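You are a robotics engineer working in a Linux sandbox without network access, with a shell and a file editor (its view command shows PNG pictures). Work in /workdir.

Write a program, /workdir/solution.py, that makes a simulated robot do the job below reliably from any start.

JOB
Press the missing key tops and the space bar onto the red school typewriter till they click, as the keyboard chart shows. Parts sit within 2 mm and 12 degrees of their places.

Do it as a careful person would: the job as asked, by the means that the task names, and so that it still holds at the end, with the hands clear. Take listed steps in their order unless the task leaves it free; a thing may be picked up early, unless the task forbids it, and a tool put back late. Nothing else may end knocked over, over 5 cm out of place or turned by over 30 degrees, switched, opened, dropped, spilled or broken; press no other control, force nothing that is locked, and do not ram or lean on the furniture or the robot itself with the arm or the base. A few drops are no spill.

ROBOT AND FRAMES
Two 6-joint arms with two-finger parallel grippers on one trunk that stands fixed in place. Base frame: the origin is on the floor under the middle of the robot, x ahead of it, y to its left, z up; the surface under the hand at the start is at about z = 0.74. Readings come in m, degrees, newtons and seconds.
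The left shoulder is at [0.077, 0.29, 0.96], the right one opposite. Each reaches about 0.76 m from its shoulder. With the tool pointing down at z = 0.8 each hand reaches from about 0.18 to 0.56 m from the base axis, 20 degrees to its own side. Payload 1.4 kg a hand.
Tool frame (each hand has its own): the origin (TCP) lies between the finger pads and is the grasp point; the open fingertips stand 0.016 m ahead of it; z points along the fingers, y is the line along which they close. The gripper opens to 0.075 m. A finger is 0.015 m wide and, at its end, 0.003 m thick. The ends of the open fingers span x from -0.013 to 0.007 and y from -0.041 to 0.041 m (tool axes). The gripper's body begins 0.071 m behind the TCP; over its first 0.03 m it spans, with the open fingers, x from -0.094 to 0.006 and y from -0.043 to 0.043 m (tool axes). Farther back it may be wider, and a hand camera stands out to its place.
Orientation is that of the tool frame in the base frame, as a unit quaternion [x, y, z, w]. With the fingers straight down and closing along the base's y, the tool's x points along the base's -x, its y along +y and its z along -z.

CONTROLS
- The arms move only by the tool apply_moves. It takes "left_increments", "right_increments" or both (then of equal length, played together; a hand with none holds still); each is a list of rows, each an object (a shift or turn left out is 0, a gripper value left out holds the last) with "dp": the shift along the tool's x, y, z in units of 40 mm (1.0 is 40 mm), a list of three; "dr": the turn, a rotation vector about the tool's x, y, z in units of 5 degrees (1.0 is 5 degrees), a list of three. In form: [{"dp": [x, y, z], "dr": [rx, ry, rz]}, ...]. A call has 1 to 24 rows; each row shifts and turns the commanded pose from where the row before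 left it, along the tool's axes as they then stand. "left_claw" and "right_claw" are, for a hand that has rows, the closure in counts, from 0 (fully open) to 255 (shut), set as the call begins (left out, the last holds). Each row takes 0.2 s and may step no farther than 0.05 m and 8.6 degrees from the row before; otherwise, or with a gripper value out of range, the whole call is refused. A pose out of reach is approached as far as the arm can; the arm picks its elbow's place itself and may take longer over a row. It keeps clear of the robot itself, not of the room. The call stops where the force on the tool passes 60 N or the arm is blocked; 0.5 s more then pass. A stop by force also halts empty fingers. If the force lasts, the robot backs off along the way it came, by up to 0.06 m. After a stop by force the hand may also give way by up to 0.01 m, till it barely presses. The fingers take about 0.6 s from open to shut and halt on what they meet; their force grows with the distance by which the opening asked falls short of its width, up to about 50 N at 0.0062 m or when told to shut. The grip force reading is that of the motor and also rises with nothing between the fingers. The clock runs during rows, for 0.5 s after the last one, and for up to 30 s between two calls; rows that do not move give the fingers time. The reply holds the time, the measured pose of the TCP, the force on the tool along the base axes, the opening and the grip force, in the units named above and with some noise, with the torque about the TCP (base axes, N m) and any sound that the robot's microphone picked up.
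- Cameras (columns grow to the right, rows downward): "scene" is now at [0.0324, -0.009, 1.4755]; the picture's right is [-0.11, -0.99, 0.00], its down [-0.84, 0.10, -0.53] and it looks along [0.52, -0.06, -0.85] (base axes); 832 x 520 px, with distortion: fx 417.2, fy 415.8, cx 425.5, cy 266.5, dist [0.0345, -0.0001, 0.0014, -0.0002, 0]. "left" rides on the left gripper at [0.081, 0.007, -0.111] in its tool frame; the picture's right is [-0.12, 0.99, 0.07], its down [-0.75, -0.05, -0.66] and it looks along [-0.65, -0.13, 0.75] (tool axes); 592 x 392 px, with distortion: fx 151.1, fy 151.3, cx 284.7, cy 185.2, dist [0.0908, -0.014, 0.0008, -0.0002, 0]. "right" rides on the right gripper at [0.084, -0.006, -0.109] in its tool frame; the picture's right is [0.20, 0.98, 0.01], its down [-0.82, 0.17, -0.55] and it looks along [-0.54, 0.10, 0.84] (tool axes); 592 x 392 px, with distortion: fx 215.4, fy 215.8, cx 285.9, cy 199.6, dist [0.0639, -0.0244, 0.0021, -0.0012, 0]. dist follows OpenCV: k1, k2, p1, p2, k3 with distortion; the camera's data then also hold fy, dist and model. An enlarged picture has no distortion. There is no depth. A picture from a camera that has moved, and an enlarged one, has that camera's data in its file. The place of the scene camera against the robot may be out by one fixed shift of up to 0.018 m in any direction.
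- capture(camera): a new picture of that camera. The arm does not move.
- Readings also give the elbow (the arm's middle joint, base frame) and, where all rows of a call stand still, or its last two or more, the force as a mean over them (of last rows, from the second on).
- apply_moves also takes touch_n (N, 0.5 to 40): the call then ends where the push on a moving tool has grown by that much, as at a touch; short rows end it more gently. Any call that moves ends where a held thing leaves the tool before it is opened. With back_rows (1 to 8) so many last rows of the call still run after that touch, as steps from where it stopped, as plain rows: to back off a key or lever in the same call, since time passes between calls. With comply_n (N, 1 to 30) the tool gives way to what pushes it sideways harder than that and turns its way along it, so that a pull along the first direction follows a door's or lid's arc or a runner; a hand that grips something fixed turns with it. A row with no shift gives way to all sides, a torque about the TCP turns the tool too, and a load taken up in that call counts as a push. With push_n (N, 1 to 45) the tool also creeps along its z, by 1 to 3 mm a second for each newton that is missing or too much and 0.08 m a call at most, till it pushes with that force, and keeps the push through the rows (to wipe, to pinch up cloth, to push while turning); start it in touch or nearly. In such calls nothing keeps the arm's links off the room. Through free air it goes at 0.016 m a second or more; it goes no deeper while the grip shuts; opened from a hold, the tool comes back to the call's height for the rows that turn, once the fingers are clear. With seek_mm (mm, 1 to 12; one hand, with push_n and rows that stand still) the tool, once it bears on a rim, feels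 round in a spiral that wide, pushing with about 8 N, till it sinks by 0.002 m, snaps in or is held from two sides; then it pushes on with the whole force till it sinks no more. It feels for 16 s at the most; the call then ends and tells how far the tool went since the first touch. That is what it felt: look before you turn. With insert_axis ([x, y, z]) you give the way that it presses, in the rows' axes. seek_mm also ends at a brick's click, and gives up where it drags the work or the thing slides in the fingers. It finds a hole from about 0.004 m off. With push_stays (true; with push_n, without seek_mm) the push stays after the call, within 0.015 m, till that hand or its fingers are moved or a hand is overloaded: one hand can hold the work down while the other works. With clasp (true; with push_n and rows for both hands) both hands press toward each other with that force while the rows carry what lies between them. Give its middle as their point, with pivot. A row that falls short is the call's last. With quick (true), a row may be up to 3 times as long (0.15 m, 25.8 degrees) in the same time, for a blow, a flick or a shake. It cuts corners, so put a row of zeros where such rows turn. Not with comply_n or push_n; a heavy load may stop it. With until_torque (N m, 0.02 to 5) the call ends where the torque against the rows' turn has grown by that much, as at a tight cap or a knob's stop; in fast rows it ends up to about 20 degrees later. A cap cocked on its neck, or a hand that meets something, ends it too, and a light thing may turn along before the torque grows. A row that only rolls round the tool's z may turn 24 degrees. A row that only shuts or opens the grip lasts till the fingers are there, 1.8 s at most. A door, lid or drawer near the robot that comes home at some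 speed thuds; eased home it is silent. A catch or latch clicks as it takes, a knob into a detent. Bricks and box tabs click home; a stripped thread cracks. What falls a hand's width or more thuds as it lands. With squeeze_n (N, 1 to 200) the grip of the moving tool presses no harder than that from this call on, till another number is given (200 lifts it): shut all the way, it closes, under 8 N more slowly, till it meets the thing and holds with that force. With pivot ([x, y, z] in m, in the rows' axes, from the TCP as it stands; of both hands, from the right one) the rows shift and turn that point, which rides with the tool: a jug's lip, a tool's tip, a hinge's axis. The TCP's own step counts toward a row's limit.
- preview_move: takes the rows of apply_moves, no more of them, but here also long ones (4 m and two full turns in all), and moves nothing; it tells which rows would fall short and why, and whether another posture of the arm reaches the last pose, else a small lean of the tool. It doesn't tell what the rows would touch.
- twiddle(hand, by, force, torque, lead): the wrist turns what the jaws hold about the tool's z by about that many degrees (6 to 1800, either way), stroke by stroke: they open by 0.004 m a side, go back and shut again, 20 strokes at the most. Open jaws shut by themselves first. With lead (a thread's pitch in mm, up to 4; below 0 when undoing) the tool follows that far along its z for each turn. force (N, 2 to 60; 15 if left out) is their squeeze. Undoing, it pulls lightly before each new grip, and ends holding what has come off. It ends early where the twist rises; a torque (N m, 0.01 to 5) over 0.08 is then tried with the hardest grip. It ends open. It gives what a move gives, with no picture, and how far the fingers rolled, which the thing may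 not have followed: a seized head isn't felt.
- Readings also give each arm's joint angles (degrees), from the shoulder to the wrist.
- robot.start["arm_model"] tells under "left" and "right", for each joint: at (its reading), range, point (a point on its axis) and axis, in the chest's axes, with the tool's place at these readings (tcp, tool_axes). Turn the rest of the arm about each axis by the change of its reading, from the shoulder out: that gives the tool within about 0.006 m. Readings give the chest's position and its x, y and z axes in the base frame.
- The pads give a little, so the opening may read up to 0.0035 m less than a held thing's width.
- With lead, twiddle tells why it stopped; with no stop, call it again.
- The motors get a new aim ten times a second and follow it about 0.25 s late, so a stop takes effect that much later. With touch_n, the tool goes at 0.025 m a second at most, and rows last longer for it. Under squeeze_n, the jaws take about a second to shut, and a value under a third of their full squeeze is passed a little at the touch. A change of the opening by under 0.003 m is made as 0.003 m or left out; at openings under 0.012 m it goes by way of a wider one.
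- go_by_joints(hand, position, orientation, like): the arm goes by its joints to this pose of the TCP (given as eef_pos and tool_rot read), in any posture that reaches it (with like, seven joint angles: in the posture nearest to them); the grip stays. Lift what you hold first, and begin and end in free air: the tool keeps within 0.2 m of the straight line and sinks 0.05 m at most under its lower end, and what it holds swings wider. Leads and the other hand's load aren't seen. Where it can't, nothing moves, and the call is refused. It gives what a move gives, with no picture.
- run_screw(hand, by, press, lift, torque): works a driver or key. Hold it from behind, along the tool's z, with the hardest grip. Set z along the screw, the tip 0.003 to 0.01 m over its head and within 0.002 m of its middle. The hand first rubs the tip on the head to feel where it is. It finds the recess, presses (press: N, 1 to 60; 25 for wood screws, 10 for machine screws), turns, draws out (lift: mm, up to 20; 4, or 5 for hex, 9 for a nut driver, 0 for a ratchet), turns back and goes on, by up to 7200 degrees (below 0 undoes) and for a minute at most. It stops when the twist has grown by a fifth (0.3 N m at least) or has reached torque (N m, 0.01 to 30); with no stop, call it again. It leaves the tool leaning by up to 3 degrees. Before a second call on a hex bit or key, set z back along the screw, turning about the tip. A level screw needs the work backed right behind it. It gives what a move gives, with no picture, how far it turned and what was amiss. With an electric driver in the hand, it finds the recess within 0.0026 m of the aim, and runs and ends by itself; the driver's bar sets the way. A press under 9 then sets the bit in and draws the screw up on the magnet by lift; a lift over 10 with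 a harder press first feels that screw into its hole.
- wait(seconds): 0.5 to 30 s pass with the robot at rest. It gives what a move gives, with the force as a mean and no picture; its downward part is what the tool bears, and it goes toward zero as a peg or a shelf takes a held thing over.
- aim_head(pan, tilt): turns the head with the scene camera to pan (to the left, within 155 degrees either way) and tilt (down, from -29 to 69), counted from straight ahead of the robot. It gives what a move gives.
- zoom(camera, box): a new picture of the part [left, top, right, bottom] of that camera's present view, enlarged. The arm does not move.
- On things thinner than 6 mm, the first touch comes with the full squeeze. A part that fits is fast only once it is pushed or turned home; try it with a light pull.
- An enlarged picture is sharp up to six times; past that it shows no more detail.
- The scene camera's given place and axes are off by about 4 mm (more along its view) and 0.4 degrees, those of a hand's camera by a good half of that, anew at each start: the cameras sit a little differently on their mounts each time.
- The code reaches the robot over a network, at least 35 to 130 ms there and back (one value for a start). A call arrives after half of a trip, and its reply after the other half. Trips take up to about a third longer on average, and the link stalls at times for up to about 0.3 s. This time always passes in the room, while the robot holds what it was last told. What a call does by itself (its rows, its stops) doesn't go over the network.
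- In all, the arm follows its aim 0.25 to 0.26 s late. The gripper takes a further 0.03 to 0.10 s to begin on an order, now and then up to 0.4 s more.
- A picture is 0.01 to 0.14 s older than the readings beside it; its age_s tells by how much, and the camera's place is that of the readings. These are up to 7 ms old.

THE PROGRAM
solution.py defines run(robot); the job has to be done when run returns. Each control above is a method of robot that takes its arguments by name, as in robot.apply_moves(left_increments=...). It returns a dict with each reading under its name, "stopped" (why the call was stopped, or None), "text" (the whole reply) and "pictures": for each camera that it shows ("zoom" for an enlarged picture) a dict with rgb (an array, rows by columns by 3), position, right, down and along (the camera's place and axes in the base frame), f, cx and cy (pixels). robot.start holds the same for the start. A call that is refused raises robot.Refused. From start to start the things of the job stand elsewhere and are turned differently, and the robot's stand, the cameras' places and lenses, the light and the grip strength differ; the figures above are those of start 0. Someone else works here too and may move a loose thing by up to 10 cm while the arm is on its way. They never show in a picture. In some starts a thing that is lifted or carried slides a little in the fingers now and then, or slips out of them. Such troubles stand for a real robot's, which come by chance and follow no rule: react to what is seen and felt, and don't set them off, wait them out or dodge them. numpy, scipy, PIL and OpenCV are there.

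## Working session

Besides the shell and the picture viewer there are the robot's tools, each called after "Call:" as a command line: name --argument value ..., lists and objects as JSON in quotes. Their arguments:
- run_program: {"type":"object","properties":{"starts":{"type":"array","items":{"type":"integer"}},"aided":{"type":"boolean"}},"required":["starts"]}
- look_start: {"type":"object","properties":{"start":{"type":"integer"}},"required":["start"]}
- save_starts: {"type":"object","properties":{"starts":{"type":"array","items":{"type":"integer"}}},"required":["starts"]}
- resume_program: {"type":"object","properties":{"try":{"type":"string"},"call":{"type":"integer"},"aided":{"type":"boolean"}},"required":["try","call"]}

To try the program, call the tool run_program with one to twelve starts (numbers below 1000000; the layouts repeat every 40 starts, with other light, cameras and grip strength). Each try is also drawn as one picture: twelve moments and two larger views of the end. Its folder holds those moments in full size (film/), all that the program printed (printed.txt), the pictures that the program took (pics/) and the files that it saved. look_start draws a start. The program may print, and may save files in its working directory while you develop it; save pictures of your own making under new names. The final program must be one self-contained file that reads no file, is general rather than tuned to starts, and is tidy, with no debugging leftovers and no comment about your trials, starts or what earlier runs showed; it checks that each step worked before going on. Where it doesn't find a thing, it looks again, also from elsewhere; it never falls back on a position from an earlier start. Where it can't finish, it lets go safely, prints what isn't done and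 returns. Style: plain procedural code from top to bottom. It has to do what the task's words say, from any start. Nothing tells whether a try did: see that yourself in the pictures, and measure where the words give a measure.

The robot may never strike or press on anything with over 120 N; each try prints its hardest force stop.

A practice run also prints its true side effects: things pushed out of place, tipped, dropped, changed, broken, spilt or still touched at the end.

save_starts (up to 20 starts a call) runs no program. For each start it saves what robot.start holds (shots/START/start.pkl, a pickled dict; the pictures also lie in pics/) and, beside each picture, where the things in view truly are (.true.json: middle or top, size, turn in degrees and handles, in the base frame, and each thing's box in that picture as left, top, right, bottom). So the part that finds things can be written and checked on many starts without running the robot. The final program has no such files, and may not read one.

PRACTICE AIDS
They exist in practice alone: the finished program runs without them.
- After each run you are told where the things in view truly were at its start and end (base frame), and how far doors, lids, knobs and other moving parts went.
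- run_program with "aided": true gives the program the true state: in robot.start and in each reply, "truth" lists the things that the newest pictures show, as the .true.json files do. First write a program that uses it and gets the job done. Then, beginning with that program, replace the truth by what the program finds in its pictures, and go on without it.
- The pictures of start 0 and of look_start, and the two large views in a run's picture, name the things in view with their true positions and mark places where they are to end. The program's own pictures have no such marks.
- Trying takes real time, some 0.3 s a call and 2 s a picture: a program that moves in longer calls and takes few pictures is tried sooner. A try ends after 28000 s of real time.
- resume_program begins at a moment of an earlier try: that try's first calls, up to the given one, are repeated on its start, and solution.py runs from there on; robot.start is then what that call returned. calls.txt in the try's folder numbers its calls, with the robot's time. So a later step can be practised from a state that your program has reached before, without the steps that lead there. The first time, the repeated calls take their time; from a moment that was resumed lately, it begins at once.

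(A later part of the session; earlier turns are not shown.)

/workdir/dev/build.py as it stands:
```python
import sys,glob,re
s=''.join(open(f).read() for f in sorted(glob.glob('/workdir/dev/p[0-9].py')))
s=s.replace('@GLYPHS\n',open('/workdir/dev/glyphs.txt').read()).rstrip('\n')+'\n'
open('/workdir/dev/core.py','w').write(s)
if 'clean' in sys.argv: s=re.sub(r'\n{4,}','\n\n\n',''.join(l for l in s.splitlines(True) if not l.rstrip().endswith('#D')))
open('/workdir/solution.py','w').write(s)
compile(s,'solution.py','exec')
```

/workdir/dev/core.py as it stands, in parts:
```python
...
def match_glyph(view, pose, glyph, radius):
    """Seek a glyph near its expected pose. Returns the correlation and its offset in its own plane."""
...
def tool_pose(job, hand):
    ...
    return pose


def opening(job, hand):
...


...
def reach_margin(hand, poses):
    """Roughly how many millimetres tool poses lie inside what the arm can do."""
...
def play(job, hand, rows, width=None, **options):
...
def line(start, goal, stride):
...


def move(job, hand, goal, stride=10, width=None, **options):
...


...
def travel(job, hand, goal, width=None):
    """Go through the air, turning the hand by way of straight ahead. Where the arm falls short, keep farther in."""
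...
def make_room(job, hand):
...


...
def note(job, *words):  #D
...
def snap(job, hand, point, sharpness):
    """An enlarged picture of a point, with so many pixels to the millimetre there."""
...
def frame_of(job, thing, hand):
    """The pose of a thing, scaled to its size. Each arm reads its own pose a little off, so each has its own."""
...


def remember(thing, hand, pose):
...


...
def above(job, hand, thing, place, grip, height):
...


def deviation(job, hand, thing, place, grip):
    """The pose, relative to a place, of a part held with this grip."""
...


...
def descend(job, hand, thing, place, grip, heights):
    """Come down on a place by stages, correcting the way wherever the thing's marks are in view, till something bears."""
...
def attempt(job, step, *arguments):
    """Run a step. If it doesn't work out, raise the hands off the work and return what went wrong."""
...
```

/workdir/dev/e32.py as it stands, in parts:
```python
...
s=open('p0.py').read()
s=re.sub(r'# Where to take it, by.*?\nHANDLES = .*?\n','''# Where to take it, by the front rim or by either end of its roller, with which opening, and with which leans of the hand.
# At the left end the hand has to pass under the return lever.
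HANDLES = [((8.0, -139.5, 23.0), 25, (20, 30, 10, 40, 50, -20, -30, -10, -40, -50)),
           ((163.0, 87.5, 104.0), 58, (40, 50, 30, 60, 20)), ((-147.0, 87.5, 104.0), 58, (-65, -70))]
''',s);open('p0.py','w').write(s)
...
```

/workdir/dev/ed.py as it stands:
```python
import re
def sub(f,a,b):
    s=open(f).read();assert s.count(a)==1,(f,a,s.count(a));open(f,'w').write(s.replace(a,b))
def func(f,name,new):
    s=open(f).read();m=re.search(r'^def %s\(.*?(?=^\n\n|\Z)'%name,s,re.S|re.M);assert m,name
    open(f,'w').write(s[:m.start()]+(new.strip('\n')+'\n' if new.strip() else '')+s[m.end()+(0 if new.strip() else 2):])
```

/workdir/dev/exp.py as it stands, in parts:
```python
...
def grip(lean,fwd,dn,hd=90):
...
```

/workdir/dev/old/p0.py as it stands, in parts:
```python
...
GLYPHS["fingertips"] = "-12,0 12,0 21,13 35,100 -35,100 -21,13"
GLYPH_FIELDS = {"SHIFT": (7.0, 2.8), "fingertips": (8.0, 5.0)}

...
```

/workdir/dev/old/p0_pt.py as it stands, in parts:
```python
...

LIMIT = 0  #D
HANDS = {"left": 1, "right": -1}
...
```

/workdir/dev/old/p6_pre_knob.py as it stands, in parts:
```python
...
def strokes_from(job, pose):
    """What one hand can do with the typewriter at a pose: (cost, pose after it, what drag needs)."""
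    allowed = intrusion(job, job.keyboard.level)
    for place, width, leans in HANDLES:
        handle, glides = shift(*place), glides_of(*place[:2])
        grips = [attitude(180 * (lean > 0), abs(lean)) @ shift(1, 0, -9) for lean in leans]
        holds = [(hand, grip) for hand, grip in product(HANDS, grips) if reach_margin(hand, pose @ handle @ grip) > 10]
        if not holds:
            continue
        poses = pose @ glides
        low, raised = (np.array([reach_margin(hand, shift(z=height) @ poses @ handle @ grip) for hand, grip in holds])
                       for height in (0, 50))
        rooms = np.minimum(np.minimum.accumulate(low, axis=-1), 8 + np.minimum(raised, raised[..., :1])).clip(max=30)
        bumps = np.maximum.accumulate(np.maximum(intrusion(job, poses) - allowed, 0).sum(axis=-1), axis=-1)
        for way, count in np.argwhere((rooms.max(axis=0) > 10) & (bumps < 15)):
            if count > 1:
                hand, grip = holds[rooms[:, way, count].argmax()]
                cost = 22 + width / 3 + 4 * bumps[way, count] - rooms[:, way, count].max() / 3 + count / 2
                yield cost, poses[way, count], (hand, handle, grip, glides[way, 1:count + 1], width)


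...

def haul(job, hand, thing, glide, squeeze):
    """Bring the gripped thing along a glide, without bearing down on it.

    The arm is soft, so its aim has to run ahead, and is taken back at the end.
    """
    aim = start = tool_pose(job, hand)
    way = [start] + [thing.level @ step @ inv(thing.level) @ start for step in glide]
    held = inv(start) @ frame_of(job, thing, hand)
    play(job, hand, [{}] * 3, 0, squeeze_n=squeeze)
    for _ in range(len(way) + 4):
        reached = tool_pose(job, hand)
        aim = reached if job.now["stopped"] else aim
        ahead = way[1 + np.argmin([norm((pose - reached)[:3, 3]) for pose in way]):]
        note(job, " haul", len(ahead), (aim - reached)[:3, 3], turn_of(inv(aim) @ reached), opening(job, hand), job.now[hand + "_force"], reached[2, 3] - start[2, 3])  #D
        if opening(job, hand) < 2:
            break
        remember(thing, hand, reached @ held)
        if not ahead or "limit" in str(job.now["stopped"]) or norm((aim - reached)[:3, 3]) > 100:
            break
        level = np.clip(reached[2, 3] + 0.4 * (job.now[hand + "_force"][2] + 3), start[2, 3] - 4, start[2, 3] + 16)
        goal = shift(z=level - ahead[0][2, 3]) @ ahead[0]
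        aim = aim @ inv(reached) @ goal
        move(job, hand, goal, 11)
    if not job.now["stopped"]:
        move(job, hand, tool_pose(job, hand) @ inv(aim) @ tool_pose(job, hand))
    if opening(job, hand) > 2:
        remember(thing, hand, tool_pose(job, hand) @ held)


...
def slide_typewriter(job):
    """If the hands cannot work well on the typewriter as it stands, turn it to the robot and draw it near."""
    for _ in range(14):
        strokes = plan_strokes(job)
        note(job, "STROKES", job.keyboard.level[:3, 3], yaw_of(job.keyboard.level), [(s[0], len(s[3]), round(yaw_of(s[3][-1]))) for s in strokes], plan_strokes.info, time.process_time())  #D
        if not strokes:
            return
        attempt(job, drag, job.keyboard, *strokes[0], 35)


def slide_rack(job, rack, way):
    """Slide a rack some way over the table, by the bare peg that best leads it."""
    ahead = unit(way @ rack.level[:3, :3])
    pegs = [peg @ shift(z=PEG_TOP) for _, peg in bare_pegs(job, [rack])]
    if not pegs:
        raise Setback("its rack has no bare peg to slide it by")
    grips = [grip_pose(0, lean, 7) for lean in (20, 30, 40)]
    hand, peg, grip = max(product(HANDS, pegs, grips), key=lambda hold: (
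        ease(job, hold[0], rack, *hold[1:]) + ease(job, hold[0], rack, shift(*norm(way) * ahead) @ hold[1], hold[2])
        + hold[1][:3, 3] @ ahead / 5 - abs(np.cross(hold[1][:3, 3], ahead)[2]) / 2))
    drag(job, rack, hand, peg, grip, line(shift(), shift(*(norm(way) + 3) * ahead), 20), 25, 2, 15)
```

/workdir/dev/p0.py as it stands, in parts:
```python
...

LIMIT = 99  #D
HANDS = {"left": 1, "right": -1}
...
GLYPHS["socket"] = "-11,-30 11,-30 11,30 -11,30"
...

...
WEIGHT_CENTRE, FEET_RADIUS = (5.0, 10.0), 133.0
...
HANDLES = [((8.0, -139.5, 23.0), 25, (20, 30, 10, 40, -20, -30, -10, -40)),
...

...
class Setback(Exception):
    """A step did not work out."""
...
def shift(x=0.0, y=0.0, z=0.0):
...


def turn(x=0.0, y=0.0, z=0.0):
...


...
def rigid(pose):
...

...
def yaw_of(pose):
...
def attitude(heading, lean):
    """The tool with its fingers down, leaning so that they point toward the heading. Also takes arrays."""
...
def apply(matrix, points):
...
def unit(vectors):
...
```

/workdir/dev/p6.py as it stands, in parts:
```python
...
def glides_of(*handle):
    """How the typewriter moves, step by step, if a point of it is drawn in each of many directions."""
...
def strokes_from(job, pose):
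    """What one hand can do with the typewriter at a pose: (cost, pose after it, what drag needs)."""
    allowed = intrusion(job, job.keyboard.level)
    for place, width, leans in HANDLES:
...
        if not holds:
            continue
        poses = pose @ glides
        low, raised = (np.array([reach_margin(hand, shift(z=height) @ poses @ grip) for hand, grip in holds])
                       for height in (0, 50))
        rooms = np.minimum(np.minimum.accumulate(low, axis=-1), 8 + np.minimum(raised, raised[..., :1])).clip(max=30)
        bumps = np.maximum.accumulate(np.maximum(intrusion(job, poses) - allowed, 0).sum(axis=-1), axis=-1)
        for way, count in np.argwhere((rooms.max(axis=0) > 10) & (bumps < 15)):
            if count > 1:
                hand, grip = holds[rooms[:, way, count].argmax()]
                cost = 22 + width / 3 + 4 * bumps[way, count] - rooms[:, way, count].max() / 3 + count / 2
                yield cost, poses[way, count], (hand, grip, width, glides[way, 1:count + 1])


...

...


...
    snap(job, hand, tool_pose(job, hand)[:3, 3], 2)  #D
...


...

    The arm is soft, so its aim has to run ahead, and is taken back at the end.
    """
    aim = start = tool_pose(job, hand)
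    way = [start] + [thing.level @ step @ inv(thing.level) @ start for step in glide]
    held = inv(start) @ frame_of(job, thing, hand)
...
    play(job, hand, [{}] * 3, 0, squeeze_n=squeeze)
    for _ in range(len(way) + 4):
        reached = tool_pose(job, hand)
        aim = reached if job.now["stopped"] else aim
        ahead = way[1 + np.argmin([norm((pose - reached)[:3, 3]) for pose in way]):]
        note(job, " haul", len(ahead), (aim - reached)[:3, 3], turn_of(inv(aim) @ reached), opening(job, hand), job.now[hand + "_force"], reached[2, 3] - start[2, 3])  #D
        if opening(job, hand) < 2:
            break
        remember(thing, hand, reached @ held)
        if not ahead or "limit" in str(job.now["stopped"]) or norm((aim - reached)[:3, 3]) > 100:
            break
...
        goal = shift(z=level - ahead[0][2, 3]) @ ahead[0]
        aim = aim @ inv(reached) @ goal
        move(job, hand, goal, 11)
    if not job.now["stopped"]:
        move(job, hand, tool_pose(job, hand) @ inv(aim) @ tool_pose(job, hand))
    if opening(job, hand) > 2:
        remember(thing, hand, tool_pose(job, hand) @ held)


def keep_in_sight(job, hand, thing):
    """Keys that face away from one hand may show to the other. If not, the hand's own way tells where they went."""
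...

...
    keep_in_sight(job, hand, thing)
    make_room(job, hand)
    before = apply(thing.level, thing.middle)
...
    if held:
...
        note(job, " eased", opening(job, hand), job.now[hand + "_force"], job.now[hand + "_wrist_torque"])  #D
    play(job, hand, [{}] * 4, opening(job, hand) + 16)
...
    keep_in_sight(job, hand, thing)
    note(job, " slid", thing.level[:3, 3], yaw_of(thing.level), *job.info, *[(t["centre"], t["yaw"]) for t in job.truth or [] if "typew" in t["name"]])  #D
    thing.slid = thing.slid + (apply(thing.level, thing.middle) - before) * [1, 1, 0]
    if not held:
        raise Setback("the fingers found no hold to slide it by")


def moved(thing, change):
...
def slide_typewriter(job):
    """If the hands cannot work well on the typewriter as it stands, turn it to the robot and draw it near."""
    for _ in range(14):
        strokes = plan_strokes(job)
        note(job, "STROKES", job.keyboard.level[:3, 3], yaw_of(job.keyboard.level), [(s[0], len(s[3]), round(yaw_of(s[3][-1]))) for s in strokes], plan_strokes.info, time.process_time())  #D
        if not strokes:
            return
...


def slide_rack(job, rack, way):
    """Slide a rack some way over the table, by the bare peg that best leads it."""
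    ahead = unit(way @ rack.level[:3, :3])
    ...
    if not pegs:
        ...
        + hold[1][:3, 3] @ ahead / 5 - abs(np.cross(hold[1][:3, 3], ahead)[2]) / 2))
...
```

```bash
cd /workdir/dev && cp p6.py old/p6_pre_knob.py && cat > /tmp/e1.py <<'EOF'
from ed import *
sub('p0.py','LIMIT = 0  #D','LIMIT = 99  #D')
sub('p0.py','''GLYPH_FIELDS = {"SHIFT": (7.0, 2.8), "fingertips": (8.0, 5.0)}''',
'''GLYPHS["knob"] = ("-160,-66 -66,-160 66,-160 160,-66 160,66 66,160 -66,160 -160,66"
                  "|-53,-22 -22,-53 22,-53 53,-22 53,22 22,53 -22,53 -53,22")
GLYPH_FIELDS = {"SHIFT": (7.0, 2.8), "fingertips": (8.0, 5.0), "knob": (14.0, 14.0)}''')
sub('p6.py','''        handle, glides = shift(*place), glides_of(*place[:2])
        grips = [attitude(180 * (lean > 0), abs(lean)) @ shift(1, 0, -9) for lean in leans]
        holds = [(hand, grip) for hand, grip in product(HANDS, grips) if reach_margin(hand, pose @ handle @ grip) > 10]''',
'''        glides = glides_of(*place[:2])
        grips = [shift(*place) @ attitude(180 * (lean > 0), abs(lean)) @ shift(1, 0, -9) for lean in leans]
        holds = [(hand, grip) for hand, grip in product(HANDS, grips) if reach_margin(hand, pose @ grip) > 10]''')
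sub('p6.py','poses @ handle @ grip) for hand, grip in holds','poses @ grip) for hand, grip in holds')
sub('p6.py','(hand, handle, grip, glides[way, 1:count + 1], width)','(hand, grip, width, glides[way, 1:count + 1])')
func('p6.py','take_hold','''
def sight_knob(job, hand, grip):
    """Correct the typewriter's place by the screw in the end of a roller knob, as that shows from three sides."""
    pose, side = frame_of(job, job.keyboard, hand), np.sign(grip[0, 3])
    face = pose @ shift(*ROLLER) @ turn(y=90 * side) @ shift(z=ROLLER_END)
    normal, moment = np.eye(3) / 200, np.zeros(3)
    for aside in (-30, 30, 0):
        move(job, hand, rigid(pose @ grip) @ shift(0, aside, -65), 15)
        view = snap(job, hand, face[:3, 3], 2.5)
        score, offset = match_glyph(view, face, "knob", 40)
        note(job, " knob #%d" % job.shots, score, offset)  #D
        if score > 0.65:
            ray = unit(apply(inv(face), view.eye) - offset)
            across = np.eye(3) - np.outer(ray, ray)
            normal, moment = normal + across, moment + across @ offset
    note(job, " knob off", np.linalg.solve(normal, moment))  #D
    remember(job.keyboard, hand, face @ shift(*np.linalg.solve(normal, moment)) @ inv(face) @ pose)


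def take_hold(job, hand, thing, grip, width):
    """Bring the hand along its fingers to a grip, given in the thing's frame, and close it. Tells whether it holds."""
    travel(job, hand, above(job, hand, thing, grip, shift(), -75), width)
    if grip[2, 3] > ROLLER[2]:
        sight_knob(job, hand, grip)
    descend(job, hand, thing, grip, shift(), (-45, -30, -20, -8, 0, 0))
    snap(job, hand, tool_pose(job, hand)[:3, 3], 2)  #D
    note(job, " at handle", grip[:3, 3], np.degrees(np.arcsin(-grip[2, 0])), deviation(job, hand, thing, grip, shift())[:3, 3], job.now[hand + "_force"], *job.info)  #D
    play(job, hand, [{}] * 8, 0, squeeze_n=6)
    snap(job, hand, tool_pose(job, hand)[:3, 3], 3); note(job, " hold #%d" % job.shots, opening(job, hand), job.now[hand + "_force"])  #D
    return 2 < opening(job, hand) < 0.8 * width
''')
func('p6.py','drag','''
def drag(job, thing, hand, grip, width, glide):
    """Take a thing with a grip and slide it over the table through the poses of a glide."""
    keep_in_sight(job, hand, thing)
    make_room(job, hand)
    before = apply(thing.level, thing.middle)
    held = take_hold(job, hand, thing, grip, width)
    if held:
        haul(job, hand, thing, glide)
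        note(job, " eased", opening(job, hand), job.now[hand + "_force"], job.now[hand + "_wrist_torque"])  #D
    play(job, hand, [{}] * 4, opening(job, hand) + 16)
    move(job, hand, tool_pose(job, hand) @ shift(z=-75), 7)
    keep_in_sight(job, hand, thing)
    note(job, " slid", thing.level[:3, 3], yaw_of(thing.level), *job.info, *[(t["centre"], t["yaw"]) for t in job.truth or [] if "typew" in t["name"]])  #D
    thing.slid = thing.slid + (apply(thing.level, thing.middle) - before) * [1, 1, 0]
    if not held:
        raise Setback("the fingers found no hold to slide it by")
''')
sub('p6.py','''def haul(job, hand, thing, glide, squeeze):
    """Bring the gripped thing along a glide, without bearing down on it.
''','''def haul(job, hand, thing, glide):
    """Bring the gripped thing along a glide. The typewriter slides more easily if the hand takes some of its weight.
''')
sub('p6.py','''    play(job, hand, [{}] * 3, 0, squeeze_n=squeeze)
''','''    squeeze, rise = (48, 16) if thing is job.keyboard else (15, 2)
    play(job, hand, [{}] * 3, 0, squeeze_n=squeeze)
''')
sub('p6.py','''        level = np.clip(reached[2, 3] + 0.4 * (job.now[hand + "_force"][2] + 3), start[2, 3] - 4, start[2, 3] + 16)''',
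'''        level = np.clip(reached[2, 3] + 0.6 * (job.now[hand + "_force"][2] + 10), start[2, 3], start[2, 3] + rise)''')
sub('p6.py','attempt(job, drag, job.keyboard, *strokes[0], 35)','attempt(job, drag, job.keyboard, *strokes[0])')
sub('p6.py','drag(job, rack, hand, peg, grip, line(shift(), shift(*(norm(way) + 3) * ahead), 20), 25, 2, 15)','drag(job, rack, hand, peg @ grip, 25, line(shift(), shift(*(norm(way) + 3) * ahead), 20))')
sub('p0.py','''# Where to take it, by the front rim or by either end of its roller, with which opening, and with which leans of the hand.
# At the left end the hand has to pass under the return lever.
HANDLES = [((8.0, -139.5, 23.0), 25, (20, 30, 10, 40, -20, -30, -10, -40)),
           ((163.0, 87.5, 104.0), 58, (40, 50, 30, 60, 20)), ((-147.0, 87.5, 104.0), 58, (-65, -70))]''',
'''ROLLER, ROLLER_END = (8.0, 87.5, 104.0), 161.5
# Where to take it, by the front rim or by either knob of its roller, with which opening, and with which leans of the hand.
# At the left knob the hand has to pass under the return lever.
HANDLES = [((8.0, -139.5, 23.0), 25, (20, 30, 10, 40, -20, -30, -10, -40)),
           ((161.0, 87.5, 103.0), 58, (40, 50, 30, 60, 20)), ((-145.0, 87.5, 103.0), 58, (-65, -70))]''')
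EOF
python3 /tmp/e1.py 2>&1 || (cp /tmp/e1.py e1.py && python3 e1.py); cd /workdir && python3 dev/build.py && grep -n "take_hold\|thickness" dev/p*.py; cat dev/tp.py; cat dev/dr.py
```

```text
Traceback (most recent call last):
  File "/tmp/e1.py", line 1, in <module>
    from ed import *
ModuleNotFoundError: No module named 'ed'
dev/p6.py:89:def take_hold(job, hand, thing, grip, width):
dev/p6.py:146:    held = take_hold(job, hand, thing, grip, width)
import sys,time
from reach import layout
from core import *
def mkjob(s):
    sc,W,R=layout(s) if s!=17 else (0.97,shift(.369,.444,.74)@turn(z=34)@shift(-.005),dict(left=shift(.039,.497,.76)@turn(z=-52),right=shift(.455,.08,.76)@turn(z=-37)))
    parts=[SimpleNamespace(name=name, size=PART_SIZES.get(name, KEY_SIZE), seat=shift(x + pitch * i, y, z),on=None, place=None, clicked=False,failed=[]) for names, x, pitch, y, z in MISSING_ROWS for i, name in enumerate(names)]
    [setattr(p,"rank",i) for i,p in enumerate(parts)];job=SimpleNamespace(parts=parts,size=sc,keyboard=new_keyboard(),racks=[],working=None);W[:3,3]*=1000;job.keyboard.level=W
    for h,names in (('right','B X SHIFT C J F M A H'),('left','S N K L SHIFT G V D Z')):
        r=new_rack();r.level=R[h].copy();r.level[:3,3]*=1000;job.racks.append(r)
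        for n,peg in zip(names.split(),PEGS):
            p=next(p for p in parts if p.name==n and p.on is None);p.on,p.place=r,shift(*peg)
    job.racks[0].back=BOARD_BACKS[1];parts[0].on,parts[0].place=job.racks[0],shift(*BAR_PEGS)
    return job
if __name__=='__main__':
  for s in map(int,sys.argv[1:]):
    job=mkjob(s);t=time.time();P=job.keyboard.level;out=[];a0=hardship(job,P)
    for done in range(10):
        st = plan_strokes(job)
        if not st: break
        h,hd,g,gl,*_=st[0];I=intrusion(job,P@gl).max(0);P=P@gl[-1];job.keyboard.level=P
        out.append('| %s%d,%d q%d l%d n%d/%d>(%d,%d,%d) i%d'%(h[0],hd[0,3],hd[1,3],round(yaw_of(g)-90),round(np.degrees(np.arcsin(-g[2,0]))),len(gl),len(st),*P[:2,3],yaw_of(P)+90,I.max()))
    pl=plan_pull(job,7)
    if a0>5:print(s,round(a0),*out,'=>',round(hardship(job,P)),' '.join(p.name[:2] for p in job.parts for c in [direct_carry(job,p,(p.on,p.place))] if c.room<12),'pull',None if pl is None else round(norm(pl)),'%.0fs'%(time.time()-t))
import sys,re,glob
for run in sys.argv[1:]:
  for d in sorted(glob.glob('/workdir/runs/%s/log.txt'%run)):
    print('==',d.split('/')[-2])
    for b in re.split(r'\n(?= *[\d.]+ (?:PART|PRESS|STROKES|FETCH))',open(d).read())[1:]:
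        m=re.match(r" *([\d.]+) STROKES \[ *(\S+) +(\S+) .*?\] (\S+) \[(?:\('(.)\w+', (\d+), (\S+?)\))?",b)
        if not m: continue
        h=re.findall(r'haul (\d+) \[.*?\] \[.*?\] (\S+) \[(.*?), (.*?),',b);a=re.search(r'at handle (\S+) (\S+) \[ *\S+ +\S+ +(\S+?) *\] \[.*?\] #(\d+)',b)
        print(m[1],'(%.0f,%.0f,%.0f)'%tuple(map(float,m.group(2,3,4))),*m.group(5,6,7),a and 'q%s l%s z%s #%d'%(*a.group(1,2,3),int(a[4])+1),h and 'open %s>%s left %s F%.0f'%(h[0][1],h[-1][1],h[-1][0],max((float(x[2])**2+float(x[3])**2)**.5 for x in h)),*re.findall(r'SETBACK (.*)|$',b)[:1],*re.findall(r'limit at \d+|leant',b)[:1])
```

```bash
cd /workdir/dev && rm -f e1.py && python3 - <<'EOF'
from ed import *
sub('p6.py','if grip[2, 3] > ROLLER[2]:','if grip[2, 3] > ROLLER[2] - 20:')
sub('tp.py','h,hd,g,gl,*_=st[0];','h,g,_,gl=st[0];hd=g;')
sub('dr.py',r"at handle (\S+) (\S+) \[ *\S+",r"at handle \[ *(\S+).*?\] (\S+) \[ *\S+")
sub('dr.py',"*re.findall(r'SETBACK","*re.findall(r'knob #\\d+ (\\S+)',b),*re.findall(r'knob off (.*)',b),*re.findall(r'SETBACK")
EOF
cd /workdir && python3 dev/build.py && cd dev && timeout 500 python3 tp.py 19 33 27 8
```

```text
19 8420 | r-153,87 q-90 l65 n6/7>(593,-85,157) i0 | r-153,87 q-90 l65 n6/6>(568,-46,132) i0 | r1,-139 q-90 l40 n10/5>(481,-82,89) i0 | r3,-139 q-90 l20 n4/4>(443,-97,73) i0 | l-153,87 q-90 l65 n10/3>(546,-149,38) i0 | r5,-139 q-90 l10 n6/2>(549,-85,13) i0 | l2,-139 q-90 l30 n4/1>(490,-67,1) i0 => 12  pull 0 31s
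33 7831 | l167,87 q90 l40 n9/5>(506,39,226) i0 | l13,-139 q90 l30 n3/4>(530,89,232) i1 | l167,87 q90 l40 n9/3>(624,44,263) i0 | l13,-139 q90 l30 n8/2>(557,0,-62) i0 | r14,-139 q90 l40 n9/1>(460,-17,-25) i0 => 13  pull 0 17s
27 4732 | l14,-139 q90 l40 n5/3>(617,23,-68) i0 | r169,87 q90 l60 n10/2>(657,-46,-27) i0 | r13,-139 q90 l30 n7/1>(544,-59,-6) i0 => 13  pull 0 9s
8 195 | r12,-139 q90 l20 n5/1>(569,-62,-15) i22 => 13  pull 0 2s
```

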